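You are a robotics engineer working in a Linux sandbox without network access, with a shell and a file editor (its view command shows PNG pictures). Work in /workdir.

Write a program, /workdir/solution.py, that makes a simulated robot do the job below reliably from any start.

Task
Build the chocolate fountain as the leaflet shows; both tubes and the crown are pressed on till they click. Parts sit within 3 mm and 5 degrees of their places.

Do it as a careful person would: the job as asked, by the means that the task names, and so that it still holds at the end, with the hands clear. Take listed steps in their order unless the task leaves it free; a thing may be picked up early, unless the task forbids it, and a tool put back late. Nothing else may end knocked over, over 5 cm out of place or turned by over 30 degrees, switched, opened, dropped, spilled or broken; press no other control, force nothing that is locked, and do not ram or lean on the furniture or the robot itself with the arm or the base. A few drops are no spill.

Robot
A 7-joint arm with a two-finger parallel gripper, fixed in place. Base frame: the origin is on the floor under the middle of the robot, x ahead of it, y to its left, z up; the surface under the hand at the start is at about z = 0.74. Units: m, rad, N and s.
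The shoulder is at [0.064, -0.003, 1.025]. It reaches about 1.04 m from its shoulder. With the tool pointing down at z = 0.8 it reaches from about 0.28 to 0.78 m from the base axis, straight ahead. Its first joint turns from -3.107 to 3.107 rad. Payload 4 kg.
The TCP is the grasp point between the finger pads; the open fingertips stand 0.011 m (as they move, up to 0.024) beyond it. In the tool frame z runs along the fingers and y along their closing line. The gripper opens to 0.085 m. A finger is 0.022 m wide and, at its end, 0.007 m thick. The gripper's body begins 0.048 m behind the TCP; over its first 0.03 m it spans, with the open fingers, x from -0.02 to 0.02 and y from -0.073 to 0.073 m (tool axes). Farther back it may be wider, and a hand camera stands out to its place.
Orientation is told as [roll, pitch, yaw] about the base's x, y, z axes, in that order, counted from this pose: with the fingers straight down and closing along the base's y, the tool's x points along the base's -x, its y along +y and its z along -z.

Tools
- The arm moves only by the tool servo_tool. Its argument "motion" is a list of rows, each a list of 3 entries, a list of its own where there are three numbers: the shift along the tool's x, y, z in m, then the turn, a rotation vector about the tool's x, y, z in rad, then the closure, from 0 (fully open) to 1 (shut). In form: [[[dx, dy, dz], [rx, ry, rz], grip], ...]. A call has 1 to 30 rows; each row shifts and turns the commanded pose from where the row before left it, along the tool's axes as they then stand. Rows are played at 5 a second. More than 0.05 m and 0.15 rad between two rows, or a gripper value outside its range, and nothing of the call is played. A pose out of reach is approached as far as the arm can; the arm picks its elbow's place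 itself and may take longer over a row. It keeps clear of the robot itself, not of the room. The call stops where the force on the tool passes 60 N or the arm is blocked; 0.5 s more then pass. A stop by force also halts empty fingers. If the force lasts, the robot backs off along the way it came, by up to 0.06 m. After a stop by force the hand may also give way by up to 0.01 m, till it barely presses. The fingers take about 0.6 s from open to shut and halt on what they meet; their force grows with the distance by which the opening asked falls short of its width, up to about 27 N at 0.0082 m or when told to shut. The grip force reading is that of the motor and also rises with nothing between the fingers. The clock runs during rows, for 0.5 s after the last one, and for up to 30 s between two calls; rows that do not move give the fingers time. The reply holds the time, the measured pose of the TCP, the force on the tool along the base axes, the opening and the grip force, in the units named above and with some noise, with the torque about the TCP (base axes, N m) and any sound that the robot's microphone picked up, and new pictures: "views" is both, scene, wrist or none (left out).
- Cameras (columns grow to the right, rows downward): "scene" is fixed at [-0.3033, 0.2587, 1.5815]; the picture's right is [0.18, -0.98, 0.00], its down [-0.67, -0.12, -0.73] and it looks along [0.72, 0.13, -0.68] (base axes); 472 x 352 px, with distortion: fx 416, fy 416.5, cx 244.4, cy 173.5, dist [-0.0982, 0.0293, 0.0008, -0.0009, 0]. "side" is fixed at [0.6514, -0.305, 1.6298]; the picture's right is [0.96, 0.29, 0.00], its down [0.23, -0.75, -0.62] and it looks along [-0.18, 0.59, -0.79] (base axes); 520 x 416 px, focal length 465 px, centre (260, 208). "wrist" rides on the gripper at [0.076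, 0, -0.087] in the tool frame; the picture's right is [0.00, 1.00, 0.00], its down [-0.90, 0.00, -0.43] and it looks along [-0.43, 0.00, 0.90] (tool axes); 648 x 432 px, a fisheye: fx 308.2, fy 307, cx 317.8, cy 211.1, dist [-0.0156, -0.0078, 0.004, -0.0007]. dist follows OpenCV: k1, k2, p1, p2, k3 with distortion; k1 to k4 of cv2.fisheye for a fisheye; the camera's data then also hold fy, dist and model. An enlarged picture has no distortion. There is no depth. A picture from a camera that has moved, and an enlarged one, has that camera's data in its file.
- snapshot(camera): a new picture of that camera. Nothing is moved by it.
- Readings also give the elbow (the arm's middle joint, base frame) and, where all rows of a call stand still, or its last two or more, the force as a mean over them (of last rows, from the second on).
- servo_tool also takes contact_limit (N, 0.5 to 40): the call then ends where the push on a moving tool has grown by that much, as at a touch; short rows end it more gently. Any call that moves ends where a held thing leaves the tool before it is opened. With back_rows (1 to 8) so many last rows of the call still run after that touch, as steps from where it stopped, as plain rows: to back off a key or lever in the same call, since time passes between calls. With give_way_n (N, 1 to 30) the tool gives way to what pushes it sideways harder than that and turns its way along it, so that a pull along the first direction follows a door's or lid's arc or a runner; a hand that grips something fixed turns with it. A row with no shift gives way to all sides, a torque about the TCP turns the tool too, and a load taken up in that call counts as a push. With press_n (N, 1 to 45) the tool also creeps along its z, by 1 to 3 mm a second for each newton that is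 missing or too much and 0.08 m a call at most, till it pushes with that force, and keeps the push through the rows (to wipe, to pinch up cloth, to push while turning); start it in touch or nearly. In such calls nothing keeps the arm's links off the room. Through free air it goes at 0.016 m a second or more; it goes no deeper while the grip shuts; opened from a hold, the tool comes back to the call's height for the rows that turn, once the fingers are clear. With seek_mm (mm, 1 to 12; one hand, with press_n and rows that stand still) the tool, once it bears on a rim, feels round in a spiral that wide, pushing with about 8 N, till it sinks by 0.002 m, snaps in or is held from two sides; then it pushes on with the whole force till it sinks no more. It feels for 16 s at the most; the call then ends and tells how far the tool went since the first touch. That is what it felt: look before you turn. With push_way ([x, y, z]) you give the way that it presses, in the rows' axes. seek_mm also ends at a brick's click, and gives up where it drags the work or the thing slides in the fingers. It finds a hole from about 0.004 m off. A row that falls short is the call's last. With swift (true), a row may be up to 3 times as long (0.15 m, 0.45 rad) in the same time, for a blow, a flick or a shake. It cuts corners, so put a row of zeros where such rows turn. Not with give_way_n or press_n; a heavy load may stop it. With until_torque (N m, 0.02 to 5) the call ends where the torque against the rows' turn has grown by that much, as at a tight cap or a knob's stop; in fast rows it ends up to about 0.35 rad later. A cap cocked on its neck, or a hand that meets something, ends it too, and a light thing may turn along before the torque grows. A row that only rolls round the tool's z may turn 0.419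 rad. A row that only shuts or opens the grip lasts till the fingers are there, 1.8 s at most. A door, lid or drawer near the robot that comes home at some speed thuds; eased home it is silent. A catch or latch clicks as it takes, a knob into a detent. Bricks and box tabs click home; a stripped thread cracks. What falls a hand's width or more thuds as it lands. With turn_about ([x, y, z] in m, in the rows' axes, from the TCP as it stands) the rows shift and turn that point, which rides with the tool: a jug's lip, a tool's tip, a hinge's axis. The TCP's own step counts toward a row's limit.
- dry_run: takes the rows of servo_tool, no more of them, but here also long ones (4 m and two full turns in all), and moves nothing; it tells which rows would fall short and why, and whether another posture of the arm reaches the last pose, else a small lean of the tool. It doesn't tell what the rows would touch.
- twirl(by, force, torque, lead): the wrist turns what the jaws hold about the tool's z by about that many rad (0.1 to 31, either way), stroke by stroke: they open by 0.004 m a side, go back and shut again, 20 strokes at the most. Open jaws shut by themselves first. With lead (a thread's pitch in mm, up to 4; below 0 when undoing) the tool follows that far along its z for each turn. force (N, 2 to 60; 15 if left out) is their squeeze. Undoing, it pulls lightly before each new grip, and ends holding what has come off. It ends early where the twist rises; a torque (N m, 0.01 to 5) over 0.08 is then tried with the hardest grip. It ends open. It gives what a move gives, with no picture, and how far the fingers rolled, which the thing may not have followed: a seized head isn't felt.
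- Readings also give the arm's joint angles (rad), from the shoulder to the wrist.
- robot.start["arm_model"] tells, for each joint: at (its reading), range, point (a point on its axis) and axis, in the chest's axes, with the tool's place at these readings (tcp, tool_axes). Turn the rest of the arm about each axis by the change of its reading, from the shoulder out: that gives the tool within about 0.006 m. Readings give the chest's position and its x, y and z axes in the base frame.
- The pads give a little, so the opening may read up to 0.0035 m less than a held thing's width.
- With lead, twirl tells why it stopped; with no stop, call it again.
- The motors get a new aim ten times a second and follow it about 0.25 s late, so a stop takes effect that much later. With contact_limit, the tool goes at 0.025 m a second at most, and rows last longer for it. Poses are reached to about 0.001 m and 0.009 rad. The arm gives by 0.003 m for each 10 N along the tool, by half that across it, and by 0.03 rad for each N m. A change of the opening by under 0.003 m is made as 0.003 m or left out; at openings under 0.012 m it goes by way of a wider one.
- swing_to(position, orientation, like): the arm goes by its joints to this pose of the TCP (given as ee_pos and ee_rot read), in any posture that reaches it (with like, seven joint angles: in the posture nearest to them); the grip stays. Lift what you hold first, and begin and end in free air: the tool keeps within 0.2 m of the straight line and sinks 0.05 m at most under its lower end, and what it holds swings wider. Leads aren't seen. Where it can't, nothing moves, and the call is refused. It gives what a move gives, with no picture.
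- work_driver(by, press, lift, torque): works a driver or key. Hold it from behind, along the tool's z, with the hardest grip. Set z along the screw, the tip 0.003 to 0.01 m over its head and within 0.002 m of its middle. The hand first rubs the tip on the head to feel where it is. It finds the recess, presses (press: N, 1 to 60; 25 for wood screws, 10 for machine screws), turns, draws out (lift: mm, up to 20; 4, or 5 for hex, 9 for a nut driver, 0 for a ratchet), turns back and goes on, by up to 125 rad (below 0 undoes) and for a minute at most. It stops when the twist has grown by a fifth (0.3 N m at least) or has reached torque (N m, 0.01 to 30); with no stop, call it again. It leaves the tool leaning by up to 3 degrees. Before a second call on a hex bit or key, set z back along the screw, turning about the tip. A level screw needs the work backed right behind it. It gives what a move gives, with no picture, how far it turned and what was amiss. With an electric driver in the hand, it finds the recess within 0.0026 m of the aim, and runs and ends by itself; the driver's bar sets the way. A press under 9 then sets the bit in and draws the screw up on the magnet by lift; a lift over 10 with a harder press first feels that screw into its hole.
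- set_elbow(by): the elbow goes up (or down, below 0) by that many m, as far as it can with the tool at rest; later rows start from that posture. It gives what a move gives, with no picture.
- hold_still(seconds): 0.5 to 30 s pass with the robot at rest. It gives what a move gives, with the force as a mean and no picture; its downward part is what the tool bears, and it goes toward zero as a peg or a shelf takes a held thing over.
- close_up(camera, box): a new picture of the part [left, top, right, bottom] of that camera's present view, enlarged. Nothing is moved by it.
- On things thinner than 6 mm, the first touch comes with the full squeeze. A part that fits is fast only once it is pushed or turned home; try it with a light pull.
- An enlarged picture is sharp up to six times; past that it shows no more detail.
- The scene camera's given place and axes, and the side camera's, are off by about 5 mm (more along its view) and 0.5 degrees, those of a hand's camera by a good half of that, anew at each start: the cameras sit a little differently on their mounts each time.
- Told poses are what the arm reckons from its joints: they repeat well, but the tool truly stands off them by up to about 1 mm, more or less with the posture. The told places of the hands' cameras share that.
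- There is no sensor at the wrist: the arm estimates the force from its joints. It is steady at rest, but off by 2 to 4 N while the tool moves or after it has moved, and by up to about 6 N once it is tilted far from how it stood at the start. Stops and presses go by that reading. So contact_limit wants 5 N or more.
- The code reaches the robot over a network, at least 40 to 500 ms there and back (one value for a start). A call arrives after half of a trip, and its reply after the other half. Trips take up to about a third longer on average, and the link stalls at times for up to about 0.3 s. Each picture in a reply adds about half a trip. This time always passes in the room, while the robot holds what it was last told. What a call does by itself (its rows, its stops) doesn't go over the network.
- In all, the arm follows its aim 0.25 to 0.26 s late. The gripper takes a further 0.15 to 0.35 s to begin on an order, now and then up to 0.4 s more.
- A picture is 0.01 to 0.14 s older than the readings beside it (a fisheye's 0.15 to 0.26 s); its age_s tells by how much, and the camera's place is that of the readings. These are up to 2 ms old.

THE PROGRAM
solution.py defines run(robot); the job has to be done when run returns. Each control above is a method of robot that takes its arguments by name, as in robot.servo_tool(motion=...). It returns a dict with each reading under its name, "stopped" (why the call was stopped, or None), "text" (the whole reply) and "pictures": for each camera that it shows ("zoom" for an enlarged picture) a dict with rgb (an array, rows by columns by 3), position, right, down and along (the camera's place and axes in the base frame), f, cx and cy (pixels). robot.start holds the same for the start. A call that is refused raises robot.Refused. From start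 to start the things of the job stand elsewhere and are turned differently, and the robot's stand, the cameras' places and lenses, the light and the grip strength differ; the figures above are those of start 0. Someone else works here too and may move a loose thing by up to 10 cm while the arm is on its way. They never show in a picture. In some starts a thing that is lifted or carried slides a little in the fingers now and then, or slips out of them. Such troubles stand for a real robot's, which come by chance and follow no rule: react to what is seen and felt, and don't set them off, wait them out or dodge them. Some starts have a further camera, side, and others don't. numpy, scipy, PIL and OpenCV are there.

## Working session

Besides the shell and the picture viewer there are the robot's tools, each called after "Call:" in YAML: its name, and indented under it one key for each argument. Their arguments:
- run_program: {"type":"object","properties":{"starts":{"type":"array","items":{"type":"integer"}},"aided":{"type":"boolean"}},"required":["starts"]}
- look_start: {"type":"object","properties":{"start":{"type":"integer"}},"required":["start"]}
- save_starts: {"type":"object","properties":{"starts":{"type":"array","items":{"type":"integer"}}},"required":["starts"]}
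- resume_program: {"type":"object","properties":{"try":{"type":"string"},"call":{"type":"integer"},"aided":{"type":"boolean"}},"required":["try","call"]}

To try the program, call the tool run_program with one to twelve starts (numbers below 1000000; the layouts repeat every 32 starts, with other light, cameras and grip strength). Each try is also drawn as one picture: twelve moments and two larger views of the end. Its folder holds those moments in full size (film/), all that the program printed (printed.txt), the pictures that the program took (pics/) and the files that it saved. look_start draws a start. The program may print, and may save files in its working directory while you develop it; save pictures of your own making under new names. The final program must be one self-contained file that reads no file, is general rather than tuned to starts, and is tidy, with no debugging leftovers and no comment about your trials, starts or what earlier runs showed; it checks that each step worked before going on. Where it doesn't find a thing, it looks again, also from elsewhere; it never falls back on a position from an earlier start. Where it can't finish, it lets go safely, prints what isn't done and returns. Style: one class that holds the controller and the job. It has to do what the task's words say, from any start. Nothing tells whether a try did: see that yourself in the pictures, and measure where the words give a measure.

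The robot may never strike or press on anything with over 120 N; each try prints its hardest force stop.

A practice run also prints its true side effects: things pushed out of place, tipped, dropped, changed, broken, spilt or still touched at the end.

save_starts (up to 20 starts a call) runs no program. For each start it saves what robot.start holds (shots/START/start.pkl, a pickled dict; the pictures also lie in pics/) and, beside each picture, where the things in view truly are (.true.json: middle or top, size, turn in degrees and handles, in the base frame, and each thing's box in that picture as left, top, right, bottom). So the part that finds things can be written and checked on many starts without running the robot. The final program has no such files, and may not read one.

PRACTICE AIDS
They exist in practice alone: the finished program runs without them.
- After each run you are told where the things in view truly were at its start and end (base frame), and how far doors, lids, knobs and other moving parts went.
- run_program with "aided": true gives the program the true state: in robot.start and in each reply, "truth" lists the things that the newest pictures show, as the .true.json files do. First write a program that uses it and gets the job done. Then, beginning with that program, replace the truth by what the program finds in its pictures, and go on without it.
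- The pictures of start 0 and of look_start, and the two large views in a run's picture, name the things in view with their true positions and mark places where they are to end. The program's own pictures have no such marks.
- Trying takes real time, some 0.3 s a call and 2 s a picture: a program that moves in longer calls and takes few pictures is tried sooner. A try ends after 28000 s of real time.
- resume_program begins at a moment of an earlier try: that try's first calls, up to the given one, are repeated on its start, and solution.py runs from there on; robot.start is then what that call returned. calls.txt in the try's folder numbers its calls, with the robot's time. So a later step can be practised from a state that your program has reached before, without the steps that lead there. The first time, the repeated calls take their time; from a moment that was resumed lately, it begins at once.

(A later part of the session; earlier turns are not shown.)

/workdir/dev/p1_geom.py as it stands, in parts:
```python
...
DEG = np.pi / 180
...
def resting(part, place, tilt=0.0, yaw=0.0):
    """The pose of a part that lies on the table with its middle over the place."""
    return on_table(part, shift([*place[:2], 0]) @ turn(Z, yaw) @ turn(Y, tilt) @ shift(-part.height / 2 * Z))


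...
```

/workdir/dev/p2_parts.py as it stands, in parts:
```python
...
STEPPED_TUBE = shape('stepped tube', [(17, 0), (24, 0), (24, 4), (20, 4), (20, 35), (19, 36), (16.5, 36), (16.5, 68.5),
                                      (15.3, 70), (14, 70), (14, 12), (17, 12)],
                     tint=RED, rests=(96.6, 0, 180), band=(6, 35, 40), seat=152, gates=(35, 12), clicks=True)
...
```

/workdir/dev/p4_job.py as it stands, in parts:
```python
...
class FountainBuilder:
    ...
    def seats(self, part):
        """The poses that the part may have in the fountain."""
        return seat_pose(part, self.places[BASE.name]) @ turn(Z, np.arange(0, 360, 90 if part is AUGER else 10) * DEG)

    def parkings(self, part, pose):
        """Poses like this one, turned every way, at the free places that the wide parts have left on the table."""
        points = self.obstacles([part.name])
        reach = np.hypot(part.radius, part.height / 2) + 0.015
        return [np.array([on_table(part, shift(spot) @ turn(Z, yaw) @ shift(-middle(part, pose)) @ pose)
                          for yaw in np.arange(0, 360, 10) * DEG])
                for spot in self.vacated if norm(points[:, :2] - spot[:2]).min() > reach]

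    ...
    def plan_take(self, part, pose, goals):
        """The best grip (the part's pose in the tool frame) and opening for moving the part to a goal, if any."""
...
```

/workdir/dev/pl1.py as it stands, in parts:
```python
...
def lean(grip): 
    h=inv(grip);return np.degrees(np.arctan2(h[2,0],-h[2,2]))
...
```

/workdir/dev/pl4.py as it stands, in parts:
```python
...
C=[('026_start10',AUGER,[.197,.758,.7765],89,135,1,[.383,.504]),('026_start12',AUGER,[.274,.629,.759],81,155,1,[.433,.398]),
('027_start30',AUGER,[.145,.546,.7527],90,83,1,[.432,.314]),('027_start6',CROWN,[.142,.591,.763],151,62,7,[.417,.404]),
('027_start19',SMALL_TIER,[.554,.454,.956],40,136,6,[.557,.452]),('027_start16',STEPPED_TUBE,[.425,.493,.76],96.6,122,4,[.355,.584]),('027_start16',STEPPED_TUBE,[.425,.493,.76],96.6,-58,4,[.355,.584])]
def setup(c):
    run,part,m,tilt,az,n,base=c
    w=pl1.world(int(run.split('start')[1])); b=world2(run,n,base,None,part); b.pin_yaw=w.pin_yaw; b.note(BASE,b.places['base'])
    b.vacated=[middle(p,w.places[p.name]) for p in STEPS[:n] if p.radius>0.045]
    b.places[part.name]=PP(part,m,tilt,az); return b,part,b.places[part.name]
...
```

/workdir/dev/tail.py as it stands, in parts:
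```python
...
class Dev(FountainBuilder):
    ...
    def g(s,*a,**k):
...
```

```bash
cd /workdir/dev && ls && cat make.py && cat tail.py && cat drop.py && cat off.py && cat sum.sh lg.sh
```

```text
ag.py
base.py
bundle.py
d1.py
d2.py
d3.py
d4.py
d5.py
d6.py
d7.py
d8.py
drop.py
dv.py
e1.py
e2.py
e3.py
e4.py
e5.py
e6.py
exp.py
exp2.py
geo.py
lg.sh
m3.py
m4.py
m5.py
m6.py
m_scene0.png
m_scene1.png
m_side0.png
m_side1.png
make.py
meas.pkl
meas.py
meas2.py
mont.py
o_017.png
o_018.png
o_023.png
o_024.png
o_029.png
o_035.png
o_040.png
o_041.png
o_046.png
o_047.png
o_052.png
o_057.png
o_062.png
o_067.png
o_072.png
o_077.png
o_082.png
o_088.png
o_093.png
o_098.png
off.py
p1_geom.py
p1_v3.py
p2_parts.py
p2_v3.py
p3_v3.py
p3_vision.py
p4_job.py
p4_old.py
p4_v2.py
p4_v3.py
pl1.py
pl2.py
pl3.py
pl4.py
pl_a.txt
pl_b.txt
rm.py
rm2.py
rm3.py
rm4.py
rm5.py
sol.py
sum.sh
summ.py
summ.txt
summ2.py
t.png
t1.png
t2.png
tail.py
tk.py
x1.py
zl.py
import sys
s=''.join(open('/workdir/dev/'+f).read() for f in('p1_geom.py','p2_parts.py','p3_vision.py','p4_job.py'))
open('/workdir/dev/sol.py','w').write(s)
if len(sys.argv)>1:
    for f in sys.argv[1:]:
        if f!='final': s+='\n'+open('/workdir/dev/'+f).read()
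    open('/workdir/solution.py','w').write(s)

# ---- DEV
import time as _time, traceback as _tb, pickle as _pk
_N={'base':'fountain base','basin':'steel basin','auger':'white auger','crown':'steel crown','leaflet':'fountain leaflet'}
np.set_printoptions(suppress=True,linewidth=200)
_LOG=open('log.txt','w')
def _log(*a):
    print(*a,file=_LOG); _LOG.flush()
class _Proxy:
    def __init__(s,robot): s._r=robot; s.start=robot.start; s.Refused=robot.Refused; s.n=0; s.q=None; s.truth={}
    def __getattr__(s,name):
        f=getattr(s._r,name)
        def call(**k):
            s.n+=1
            try: r=f(**k)
            except s.Refused as e:
                _log('  #%d %s REFUSED %s'%(s.n,name,e),{a:np.round(b,3).tolist() for a,b in k.items() if a!='motion'},s.q); raise
            s.q=r.get('joint angles',s.q)
            for t in r.get('truth') or []: s.truth[t['name']]=dict(t,n=s.n)
            o={a:b for a,b in k.items() if a not in('motion','position','orientation','like','box','camera')}
            if 'like' in k: o=str(np.round(k['like'],2))+' dq%.2f'%np.abs(np.array(s.q)-k['like']).max()
            if 'motion' in k:
                m=k['motion']; o='%s %dx d%s r%.1f'%(' '.join('%s=%s'%(a[:4],b) for a,b in o.items()),len(m),np.round(np.sum([x[0] for x in m],axis=0)*1e3,1),norm(np.sum([x[1] for x in m],axis=0))/DEG)
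            if name not in('close_up','snapshot','hold_still') or r.get('heard'):
                _log('  #%d %.1f %s %s -> p%s f%s gap %.1f gf %.0f %s %s'%(s.n,r['t'],name[:5],o or '',np.round(np.array(r['ee_pos'])*1e3,1).tolist(),r['ft_force'],r['finger_gap']*1e3,r['grip_force'],'STOP '+str(r['stopped'])[11:17] if r['stopped'] else '','HEARD '+str(r['heard']) if r.get('heard') else ''))
            if r.get('heard') or r.get('stopped') and 'changed by as much' not in r['stopped'] or 'seek_mm' in k: _log('     TEXT',' | '.join(l for l in r['text'].split('\n') if not l.startswith(('chest','elbow','joint','ee_','t:','ft_','finger','grip_','truth')))[:500])
            return r
        return call
def _ang(p):
    return 'tilt %.1f az %.0f yaw %.1f'%(np.degrees(np.arccos(np.clip(p[2,2],-1,1))),np.degrees(np.arctan2(p[1,2],p[0,2])),np.degrees(np.arctan2(p[1,0],p[0,0])))
class Dev(FountainBuilder):
    depth=0; fits=None
    def fit(s,view,part,pose,play,pivot=None):
        f=FountainBuilder.fit(s,view,part,pose,play,pivot)
        if s.fits is not None: s.fits.append((view,part,pose,f))
        return f
    def report(s,name):
        best={}
        for view,part,pose,f in s.fits:
            k=(id(view),part.name if name not in('search',) else '')
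            if k not in best or f.score*min(f.count/100,1)>best[k][3].score*min(best[k][3].count/100,1): best[k]=(view,part,pose,f)
        for view,part,pose,f in best.values():
            t=s.robot.truth.get(_N.get(part.name,part.name)); m=middle(part,f.pose)
            e=' ERR %s tilt %s yaw %s (#%d)'%(np.round((m-t['centre'])*1e3,1),t['tilt'],t['yaw'],t['n']) if t else ''
            _log('    fit[%s] %s %s score %.2f n %d at %s moved %s %s%s'%(name,'zoom' if view.lens is None else 'wide',part.name,f.score,f.count,np.round(m*1e3,1),np.round((m-middle(part,pose))*1e3,1),_ang(f.pose),e))
            if view.lens is None and name not in('search','calibrate'):
                im=view.rgb[:,:,::-1].astype(np.uint8).copy()
                for u in project(view,s.shown.get(id(f),np.zeros((0,3)))):
                    if np.abs(u).max()<5000: cv2.circle(im,tuple(int(a*8) for a in u),9,(0,255,0),-1,cv2.LINE_AA,3)
                cv2.putText(im,'%d %s %.2f'%(s.robot.n,name,f.score),(4,28),0,1,(0,255,255),2)
                cv2.imwrite('ov_%03d_%s.jpg'%(s.robot.n,part.name.replace(' ','_')),im)
        s.fits=[]
_fit0=Dev.fit
def _fit1(s,view,part,pose,play,pivot=None):
    f=_fit0(s,view,part,pose,play,pivot)
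    if view.lens is None and f.score>0.1: s.shown[id(f)]=s.visible(view,s.tool,part,f.pose)[0]
    return f
Dev.fit=_fit1; Dev.shown={}
def _wrap(name,fits):
    f=getattr(FountainBuilder,name)
    def g(s,*a,**k):
        _log('%s%s %s'%('>'*(s.depth+1),name,' '.join(x.name for x in a if hasattr(x,'name'))))
        s.depth+=1; g0=s.grip; keep=s.fits; t0=_time.process_time()
        if fits: s.fits=[]
        try:
            r=f(s,*a,**k)
            if name=='plan_take' and r is not None:
                h=inv(r[0]); _log('    plan lean %.0f gap %.0f cpu %.1f'%(np.degrees(np.arctan2(np.hypot(h[0,2],h[1,2])*np.sign(h[2,0]),-h[2,2])),r[1]*1e3,_time.process_time()-t0))
            if name=='calibrate': _log('    mount',np.round(s.mount[:3,3]*1e3,1),np.round(rotvec(s.mount)/DEG,2))
            if name=='check_grip' and s.held: _log('    grip change',np.round((s.grip-g0)[:3,3]*1e3,1),np.round(rotvec(s.grip@inv(g0))/DEG,1))
            if name=='find_pin': _log('    pin yaw',np.degrees(s.pin_yaw))
            return r
        except Exception as e:
            if not getattr(e,'seen',0): _log('    EXC in',name,repr(e)); e.seen=1
            raise
        finally:
            s.depth-=1
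            if fits: s.report(name); s.fits=keep
    setattr(Dev,name,g)
for _n in 'first_survey survey add take seat press_home let_go plan_take look_past_load draw_back put_down move_closer pass_gate withdraw find press_on secure'.split():
    if hasattr(FountainBuilder,_n): _wrap(_n,False)
for _n in 'search calibrate find_pin measure locate check_grip is_seated'.split():
    if hasattr(FountainBuilder,_n): _wrap(_n,True)
def _ff(s):
    f=FountainBuilder.fit_fountain(s); t=s.robot.truth.get('fountain base')
    _log('    fountain', f and 'score %.2f n %d at %s moved %s ERR %s'%(f.score,f.count,np.round(f.pose[:3,3]*1e3,1),np.round((f.pose-s.places['base'])[:3,3]*1e3,1),t and np.round((f.pose[:2,3]-t['centre'][:2])*1e3,1)))
    return f
Dev.fit_fountain=_ff
def run(robot):
    b=Dev(_Proxy(robot)); t0=_time.process_time()
    try: b.build()
    except Exception:
        _log(_tb.format_exc()); print(_tb.format_exc()[-300:])
    _log('END t %.0f calls %d cpu %.0f'%(b.reply['t'],b.robot.n,_time.process_time()-t0))

# ---- DEV drops
class Dropper(Dev):
    WHICH=None; STOP=None
    def __init__(s,robot):
        Dev.__init__(s,robot); s.rng=np.random.default_rng(int(abs(robot.start['ee_pos'][0]*1e4+robot.start['pictures']['wrist']['f']*1e3))); s.done=set(); s.armed=False
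    def fall(s,way=0*Z):
        _log('    FORCED DROP',s.held.name,np.round(middle(s.held,s.tool@s.grip)*1e3),_ang(s.tool@s.grip),np.round(way*1e3))
        c=float(np.clip(1-(s.gap+0.012)/0.085,0,1)); d=(way@s.tool[:3,:3]).tolist(); s.armed=False
        s.robot.servo_tool(motion=[[d,[0,0,0],1.0]]*1+[[d,[0,0,0],c]]*3+[[[0,0,0],[0,0,0],c]]*3)
        s.robot.servo_tool(motion=[[[0,0,0],[0,0,0],1.0]]*4)
        s.robot.snapshot(camera='scene'); t=s.robot.truth.get(_N.get(s.held.name,s.held.name))
        _log('    LANDED',t and (t['name'],t['centre'],t['tilt'],t['n']-s.robot.n))
        s.pause()
    def take(s,part,grip,gap):
        Dev.take(s,part,grip,gap)
        if part.name not in s.done and (s.WHICH is None or part in s.WHICH):
            s.done.add(part.name)
            if s.rng.random()<0.35: s.fall()
            else: s.armed=True
    def swing(s,target,joints):
        if s.armed and s.held:
            way=target[:3,3]-s.tool[:3,3]; share=min(s.rng.uniform(0.0,0.10)/max(norm(way),1e-3),0.6)
            q=s.joints+(joints-s.joints)*share
            Dev.swing(s,s.forward(q),q)
            way=s.forward(q+(joints-q)*0.2)[:3,3]-s.forward(q)[:3,3]; way[2]=max(way[2],0)
            s.fall(way/max(norm(way),1e-4)*s.rng.uniform(0.005,0.025))
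        Dev.swing(s,target,joints)
    def add(s,part):
        if part is s.STOP: raise SystemError('stop')
        Dev.add(s,part)
def run(robot):
    b=Dropper(_Proxy(robot)); t0=_time.process_time()
    try: b.build()
    except SystemError: print('reached stop')
    except Exception:
        _log(_tb.format_exc()); print(_tb.format_exc()[-300:])
    _log('END t %.0f calls %d cpu %.0f'%(b.reply['t'],b.robot.n,_time.process_time()-t0))
import sys,re; sys.path.insert(0,'/workdir/dev')
from dv import *
import sol
from sol import *
np.set_printoptions(suppress=True,linewidth=200,precision=1)
def B(run):
    k=int(run.split('start')[1])
    b=FountainBuilder(SimpleNamespace(start=pickle.load(open(f'/workdir/shots/{k}/start.pkl','rb'))))
    m=re.findall(r'mount \[(.*?)\] \[(.*?)\]',open(f'/workdir/runs/{run}/log.txt').read())[-1]
    b.mount=shift(np.array(m[0].split(),float)*MM)@turn(np.array(m[1].split(),float)*DEG); b.run=run; b.gap=0
    return b
def V(b,name,gap=None):
    p=load(f'/workdir/runs/{b.run}/pics/{name}')
    if gap is not None: b.gap=gap
    v=make_view(p,b.mount)
    if 'wrist' in name: b.tool=camera_pose(p)@inv(b.camera)
    else: b.tool=None
    if b.tool is not None: v.open=open_area(v,[carry(b.tool,c) for c in box_corners(hand_boxes(b.gap)[:7])])
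    return v
def ang(p): return 'tilt %.1f az %.0f'%(np.degrees(np.arccos(np.clip(p[2,2],-1,1))),np.degrees(np.arctan2(p[1,2],p[0,2])))
#!/bin/bash
for d in /workdir/runs/$1_start*; do echo -n "${d##*start}: "; grep "LANDED\|HEARD\|EXC\|>press_on\|REFUSED\|>move_closer\|>put_down\|Traceback" $d/log.txt | sed -E -e 's/^ *#([0-9]+) .*HEARD (.*)/#\1:\2/' -e 's/^ *#([0-9]+) .*REFUSED.*/#\1:REF/' -e "s/.*EXC in (\w+) \w+\('(.*)'\)/[\1: \2]/" -e 's/^>+//' | tr '\n' ' '; echo; done
#!/bin/bash
# usage: lg.sh run 'from regex' 'to regex'
awk -v a="$2" -v b="$3" '$0~a&&!d{p=1} p&&b!=""&&$0~b{p=0;d=1} p' /workdir/runs/$1/log.txt | sed -e 's/  */ /g' -e 's/\[ /[/g' -e 's/, /,/g' | cut -c1-190
```

```bash
cd /workdir/dev && cat rm.py | head -80; cat rm3.py; cat rm5.py; cat pl4.py
```

```text
from off import *
# run, part, true middle, known things {part:(xy)}, built count
def world(run,n_built,base,stand,loose={}):
    b=B(run); b.auger_is_loose=True
    b.built=STEPS[:n_built]; b.note(BASE,shift([*base,TABLE])); b.note(STAND,resting(STAND,stand[:2],0,stand[2]*DEG)); 
    for p,xy in loose.items() if isinstance(loose,dict) else loose: b.note(p,resting(p,xy))
    return b
CASES=[('026_start10',AUGER,[.197,.758,.776],1,[.383,.504],[.159,.764,-40],144),
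('026_start12',AUGER,[.274,.629,.759],1,[.433,.398],[.196,.698,-27],122),
('026_start0',AUGER,[.133,.605,.814],1,[.452,.368],[.133,.604,-13],133),
('026_start8',AUGER,[.2,.547,.753],1,[.38,.355],[.036,.528,-76],137),
('026_start14',AUGER,[.219,.491,.806],1,[.4,.316],[.095,.537,-71],130),
('027_start30',AUGER,[.145,.546,.753],1,[.432,.314],[.086,.514,-71],150),
('027_start6',CROWN,[.142,.591,.763],7,[.417,.404],[.167,.648,-25],660),
('027_start19',SMALL_TIER,[.554,.454,.956],6,[.557,.452],[.229,.641,-51],560)]
def pics(run,after): return sorted(f[:-4] for f in os.listdir(f'/workdir/runs/{run}/pics') if f.endswith('wrist.png') and int(f[:3])>after)
if __name__=='__main__':
  for run,part,true,n,base,stand,after in CASES:
    b=world(run,n,base,stand); true=np.array(true); k=0
    for name in pics(run,after)[:8]:
        v=V(b,name); px=project(v,true)
        if norm(true[:2]-v.pose[:2,3])>0.25 or v.open[int(px[1]),int(px[0])]<.5: continue
        k+=1
        if k>2: break
        t0=time.time()
        spot=np.r_[true[:2]+[0.07,-0.08],TABLE+0.02] if true[2]<0.79 else np.r_[true[:2]+[0.07,-0.08],TABLE+0.07] if true[2]<.9 else np.r_[base,TABLE+0.21]
        c=sorted(rummage(v,part,spot,0.2 if true[2]<.9 else 0.06),key=lambda e:-e[0])
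        d=lambda p: norm(project(v,middle(part,p))-px)
        print(run,name[:3],'%.1fs'%(time.time()-t0),' | '.join('%.2f d%.0f'%(s,d(p))+(' '+ang(p) if d(p)<15 else '') for s,p in c[:4]))
from rm import *
import pl1
def world2(run,n,base,stand,part):
    b=B(run); w=pl1.world(int(run.split('start')[1])); b.places=w.places; b.auger_is_loose=True
    b.built=STEPS[:n]; b.note(BASE,shift([*base,TABLE])); b.places.pop(part.name,None); return b
def wipe(b,v,mode):
    for name,pose in b.places.items():
        th=b.things[name]
        if th is LEAFLET or mode=='hull': cv2.fillConvexPoly(v.open,silhouette(v,carry(pose,th.cloud)),0)
        else:
            p,d=b.visible(v,b.tool,th,pose)
            if len(p): cv2.polylines(v.open,np.int32(np.rint(project(v,p[:,None]+[[-0.004],[0.004]]*d[:,None]))),False,0,2)
if __name__=='__main__':
  data=[]
  for run,part,true,n,base,stand,after in CASES:
    b=world2(run,n,base,stand,part); true=np.array(true); k=0
    for name in pics(run,after)[:8]:
        v=V(b,name); px=project(v,true)
        if norm(true[:2]-v.pose[:2,3])>0.3 or v.open[int(px[1]),int(px[0])]<.5: continue
        k+=1
        if k>2: break
        wipe(b,v,'line')
        spot=np.r_[true[:2]+[0.07,-0.08],TABLE+0.02] if true[2]<0.79 else np.r_[true[:2]+[0.07,-0.08],TABLE+0.07] if true[2]<.9 else np.r_[base,TABLE+0.21]
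        data.append((run,name,v,part,spot,0.2 if true[2]<.9 else 0.06,px))
  for K in (40,120,400):
    def edge_field(rgb,seen):
        down,right=np.gradient(rgb,axis=(0,1)); field=((right+1j*down)**2).sum(axis=2); return field*seen/(np.abs(field)+K)
    sol.edge_field=edge_field; o=[]
    for run,name,v,part,spot,reach,px in data:
        c=sorted(rummage(v,part,spot,reach),key=lambda e:-e[0]); d=[norm(project(v,middle(part,p))-px) for s,p in c]
        r=next((i for i,x in enumerate(d) if x<12),-1); f=next(i for i,x in enumerate(d) if x>=12)
        o.append('%s:%d %.2f/%.2f t%.0f'%(run[-2:].strip('t'),r,c[r][0],c[f][0],np.degrees(np.arccos(c[r][1][2,2]))))
    print(K,' | '.join(o))
from rm4 import *
def free(b,v,part,pose,depth):
    sight=middle(part,pose)-v.pose[:3,3]
    play=np.vstack([freedom(2,2,2,4,4,frame=pose),np.r_[sight/norm(sight)*depth*MM,0,0,0]])
    if part is AUGER: play=np.vstack([play,np.r_[pose[:3,2]*0.021/(2*np.pi),pose[:3,2]]*40*DEG])
    return b.fit(v,part,pose,play)
for run,name,b,v,part,true in dataset(4):
    b.tool=v.tool;t0=time.time()
    spot=true+[0.03,-0.035,0]; spot+=(v.pose[:3,3]-spot)/(v.pose[2,3]-spot[2])*0.008
    c=sorted(rummage(v,part,spot,0.07),key=lambda e:-e[0]); t,a=np.array(TR[run])*DEG; ax=np.array([np.sin(t)*np.cos(a),np.sin(t)*np.sin(a),np.cos(t)])
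    fits=[free(b,v,part,p,10) for s,p in c[:16]]
    fits=sorted(fits,key=lambda f:-f.score)
    if part is AUGER:
        more=[free(b,v,part,f.pose@shift(k*0.021/4*Z)@turn(Z,k*np.pi/2),3) for f in fits[:3] for k in (-2,-1,0,1,2)]
    else: more=[free(b,v,part,f.pose,3) for f in fits[:3]]
    fits=sorted(fits+more,key=lambda f:-f.score)
    f=fits[0]; bad=next((g for g in fits if g.pose[:3,2]@ax<0.9 or norm(middle(part,g.pose)-true)>0.03),None)
    print(run[-7:],name[:3],'%.2f n%d'%(f.score,f.count),(middle(part,f.pose)-true)*1e3,'axis %.0f'%np.degrees(np.arccos(f.pose[:3,2]@ax)),'false %.2f'%(bad.score if bad else 0),'%.1fs'%(time.time()-t0))
from rm3 import *
def PP(part,c,tilt,az): return shift(np.array(c))@turn(Z,az*DEG)@turn(Y,tilt*DEG)@shift(-part.height/2*Z)
C=[('026_start10',AUGER,[.197,.758,.7765],89,135,1,[.383,.504]),('026_start12',AUGER,[.274,.629,.759],81,155,1,[.433,.398]),
('027_start30',AUGER,[.145,.546,.7527],90,83,1,[.432,.314]),('027_start6',CROWN,[.142,.591,.763],151,62,7,[.417,.404]),
('027_start19',SMALL_TIER,[.554,.454,.956],40,136,6,[.557,.452]),('027_start16',STEPPED_TUBE,[.425,.493,.76],96.6,122,4,[.355,.584]),('027_start16',STEPPED_TUBE,[.425,.493,.76],96.6,-58,4,[.355,.584])]
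def setup(c):
    run,part,m,tilt,az,n,base=c
    w=pl1.world(int(run.split('start')[1])); b=world2(run,n,base,None,part); b.pin_yaw=w.pin_yaw; b.note(BASE,b.places['base'])
    b.vacated=[middle(p,w.places[p.name]) for p in STEPS[:n] if p.radius>0.045]
    b.places[part.name]=PP(part,m,tilt,az); return b,part,b.places[part.name]
if __name__=='__main__':
  for c in C:
    b,part,pose=setup(c); t0=time.time(); g=b.plan_take(part,pose,b.seats(part))
    t1=time.time(); stay=b.plan_take(part,pose,np.array([shift(0.0*Z)@pose]))
    print(c[0],part.name,'seat',g and round(pl1.lean(g[0])),'%.0fs'%(t1-t0),'| any grip',stay and round(pl1.lean(stay[0])),'| parkings',len(b.parkings(part,pose)))
```

```bash
cd /workdir/dev && cat rm4.py zl.py pl1.py; python make.py; time python rm5.py
```

```text
from zl import *
from rm3 import world2,wipe
TR={'026_start10':(89,135),'026_start12':(81,155),'026_start0':(0,0),'026_start8':(90,15),'026_start14':(0,0),'027_start30':(90,83),'027_start6':(151,36)}
def dataset(k=3):
  data=[]
  for run,part,true,n,base,stand,after in CASES[:7]:
    b=world2(run,n,base,stand,part); true=np.array(true)
    for name,v in zooms(run,after,true,part,b)[:k]:
        b.tool=v.tool; wipe(b,v,'line'); data.append((run,name,b,v,part,true))
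  return data
if __name__=='__main__':
  data=dataset()
  for cfg in [(60,2,3,1.0),(20,2,3,1.0),(200,1,3,1.0),(60,2,3,0.5),(60,2,1,1.0),(60,1,4,1.0)]:
    sol.KK,sol.PW,sol.DL,sol.BG=cfg; o=[];t0=time.time()
    for run,name,b,v,part,true in data:
        spot=true+[0.03,-0.035,0]; spot+=(v.pose[:3,3]-spot)/(v.pose[2,3]-spot[2])*0.008
        c=sorted(rummage(v,part,spot,0.07),key=lambda e:-e[0]); t,a=np.array(TR[run])*DEG; ax=np.array([np.sin(t)*np.cos(a),np.sin(t)*np.sin(a),np.cos(t)])
        good=[norm(project(v,middle(part,p))-project(v,true))/v.focal[0]*.45<0.014 and p[:3,2]@ax>0.9 for s,p in c[:300]]
        r=good.index(True) if any(good) else -1
        o.append('%s:%d'%(run[-2:].strip('t'),r))
    print(cfg,' '.join(o),'%.1fs'%((time.time()-t0)/len(data)))
from rm import *
def zooms(run,after,true,part,b):
    out=[]; last=None
    for f in sorted(os.listdir(f'/workdir/runs/{run}/pics')):
        if not f.endswith('.png') or int(f[:3])<=after: continue
        if 'wrist' in f: last=f[:-4]
        if 'zoom' in f and last:
            c=json.load(open(f'/workdir/runs/{run}/pics/{f[:-4]}.json')); w=json.load(open(f'/workdir/runs/{run}/pics/{last}.json'))
            if norm(np.array(c['position'])-w['position'])>0.002: continue
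            V(b,last); tool=b.tool; v=V(b,f[:-4]); v.tool=tool
            px=project(v,true+circle(max(part.radius,part.height/2)*0.8,0,8))
            if in_frame(v,px).all():
                v.open=open_area(v,[carry(tool,c) for c in box_corners(hand_boxes(0)[:7])]); out.append((f[:-4],v))
    return out
if __name__=='__main__':
    ims=[]
    for run,part,true,n,base,stand,after in CASES:
        z=zooms(run,after,np.array(true),part,B(run)); print(run,[n[:3] for n,v in z]); ims+=[label(v.rgb[:,:,::-1].astype(np.uint8).copy(),run[-7:]+n[:3],1.5) for n,v in z[:2]]
    tile(ims,6,0.33)
import sys; sys.path.insert(0,'/workdir/dev')
from dv import *
from sol import *
np.set_printoptions(suppress=True,linewidth=200)
N={'base':'fountain base','basin':'steel basin','auger':'white auger','crown':'steel crown','leaflet':'fountain leaflet'}
def truth(k):
    T={t['name']:t for f in glob.glob(f'/workdir/shots/{k}/pics/*.true.json') for t in json.load(open(f))['things']}
    try: T.update(json.load(open('/workdir/runs/010_start%d/log.json'%(96+k)))['truth'])
    except Exception: pass
    T.setdefault('auger stand',T['white auger']);return T
def world(k,flip=0):
    b=FountainBuilder(SimpleNamespace(start=pickle.load(open(f'/workdir/shots/{k}/start.pkl','rb'))));T=truth(k)
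    b.pin_yaw=T['fountain base']['yaw']*DEG
    for n,p in b.things.items():
        t=T.get(N.get(n,n))
        if t is None or p is AUGER: continue
        if p is LEAFLET: b.places[n]=shift([*t['centre'][:2],TABLE])@turn(Z,(t['yaw']+90)*DEG)
        else: b.note(p,resting(p,t['centre'],p.rests[0]*DEG if t['tilt']>45 else 0,(t['yaw']+180*flip*(t['tilt']>45))*DEG))
    return b
def lean(grip): 
    h=inv(grip);return np.degrees(np.arctan2(h[2,0],-h[2,2]))
if __name__=='__main__':
  for k in range(int(sys.argv[1]),int(sys.argv[2])):
   for flip in (0,1):
    b=world(k,flip);o=[]
    for part in STEPS:
        if flip==0 or 'tube' in part.name:
            t0=time.time();g=b.plan_take(part,b.places[part.name],b.seats(part))
            if g is None:o.append('%s NONE(%.1fs)'%(part.name[:4],time.time()-t0))
            else:
                g,gap=g;P=b.places[part.name];o.append('%s %3.0f%s%s'%(part.name[:2],lean(g),'n' if gap<part.band[2]*MM+.01 else '',' roll%.0f'%np.degrees(np.arcsin((P@inv(g))[2,1])) if abs((P@inv(g))[2,1])>.05 else '')+('(%.0fs)'%(time.time()-t0) if time.time()-t0>4 else ''))
        b.built.append(part);b.note(BASE,b.places['base']);b.auger_is_loose|=part is AUGER
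    print(k if not flip else ' //',' | '.join(o),end='\n' if flip else '')
start10 155 0.57 n227 [ 0.9 -3.6  3.1] axis 2 false 0.40 1.0s
start10 169 0.38 n242 [ 3.1 -4.7 -0.2] axis 2 false 0.38 1.0s
start10 208 0.50 n255 [ 0.6 -3.7  5.9] axis 3 false 0.45 1.1s
start10 213 0.60 n216 [-0.6 -2.2  0.4] axis 2 false 0.43 0.9s
start12 149 0.54 n259 [2.3 0.4 1.3] axis 0 false 0.43 1.0s
start12 253 0.47 n260 [ 7.8 -6.5  6.9] axis 2 false 0.37 1.1s
start12 265 0.49 n119 [ 62.  -30.5  -0.6] axis 62 false 0.49 0.8s
start12 356 0.48 n261 [ 5.4 -2.   4.3] axis 2 false 0.43 1.0s
_start0 143 0.48 n197 [-1.2  2.6 12.9] axis 180 false 0.48 1.0s
_start0 155 0.66 n223 [-0.4  2.9  0.4] axis 0 false 0.36 1.1s
_start0 197 0.60 n242 [-4.   6.4 -1.4] axis 0 false 0.48 1.1s
_start0 206 0.44 n140 [-1.2  1.5 11. ] axis 180 false 0.44 1.1s
_start8 143 0.66 n231 [-1.7  0.7  5. ] axis 2 false 0.44 1.2s
_start8 148 0.53 n259 [-2.5  0.4 -4. ] axis 2 false 0.40 1.2s
_start8 152 0.43 n256 [ 7.6 -8.7 12.1] axis 0 false 0.33 1.2s
_start8 153 0.45 n254 [ 3.1 -3.8  5.1] axis 3 false 0.33 1.2s
start14 142 0.53 n129 [-0.7  0.2 -2.9] axis 0 false 0.44 1.1s
start30 160 0.45 n259 [ 4.3 -1.5  5.7] axis 1 false 0.43 1.1s
start30 161 0.45 n260 [ 2.1 -2.3  3.4] axis 1 false 0.41 1.2s
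start30 185 0.47 n258 [5.  0.7 1. ] axis 6 false 0.39 1.4s
start30 232 0.46 n262 [ 4.   2.7 -1.9] axis 5 false 0.43 1.2s
_start6 666 0.60 n234 [ 1.1 -1.9 -0.8] axis 13 false 0.43 0.5s
_start6 683 0.61 n233 [ 0.6 -1.   0.3] axis 14 false 0.37 0.5s
_start6 709 0.69 n247 [ 0.6 -1.4 -0.7] axis 14 false 0.46 0.5s
_start6 728 0.70 n250 [ 0.7 -1.3 -0.7] axis 13 false 0.42 0.5s
real	0m35.631s
user	0m54.066s
sys	0m0.511s
```

```bash
cd /workdir/dev && cp p1_geom.py p1_v4.py && cp p2_parts.py p2_v4.py && cp p3_vision.py p3_v4.py && cp p4_job.py p4_v4.py && cat > pl5.py <<'E'
from pl4 import *
for c in C[3:4]:
    b,part,pose=setup(c)
    for spot in b.vacated:
        for tilt,az in ((180,0),(104,0),(104,90),(104,180),(104,270)):
            p=resting(part,spot,tilt*DEG,az*DEG); t0=time.time(); g=b.plan_take(part,p,b.seats(part))
            print(spot*1e3,tilt,az,g and round(pl1.lean(g[0])),'%.0fs'%(time.time()-t0))
c=('027_start16',STEPPED_TUBE,[.425,.491,.76],96.6,-120,4,[.355,.584])
b,part,pose=setup(c); t0=time.time(); g=b.plan_take(part,pose,b.seats(part)); print('stepped',g and pl1.lean(g[0]),time.time()-t0)
stay=b.plan_take(part,pose,np.array([pose])); print(stay and pl1.lean(stay[0]),len(b.parkings(part,pose)),b.vacated)
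E
time python pl5.py
```

```text
[250. 519. 754.] 180 0 None 3s
[250. 519. 754.] 104 0 -85 0s
[250. 519. 754.] 104 90 90 0s
[250. 519. 754.] 104 180 -45 0s
[250. 519. 754.] 104 270 -95 0s
[616. 336. 757.] 180 0 None 2s
[616. 336. 757.] 104 0 -100 0s
[616. 336. 757.] 104 90 -100 0s
[616. 336. 757.] 104 180 -85 0s
[616. 336. 757.] 104 270 -45 0s
[714.  204.  755.5] 180 0 None 1s
[714.  204.  755.5] 104 0 105 0s
[714.  204.  755.5] 104 90 -85 0s
[714.  204.  755.5] 104 180 -85 0s
[714.  204.  755.5] 104 270 -45 0s
stepped None 0.6186079978942871
None 2 [array([0.2, 0.5, 0.8]), array([0.4, 0.4, 0.8])]
real	0m8.224s
user	0m8.328s
sys	0m0.072s
```

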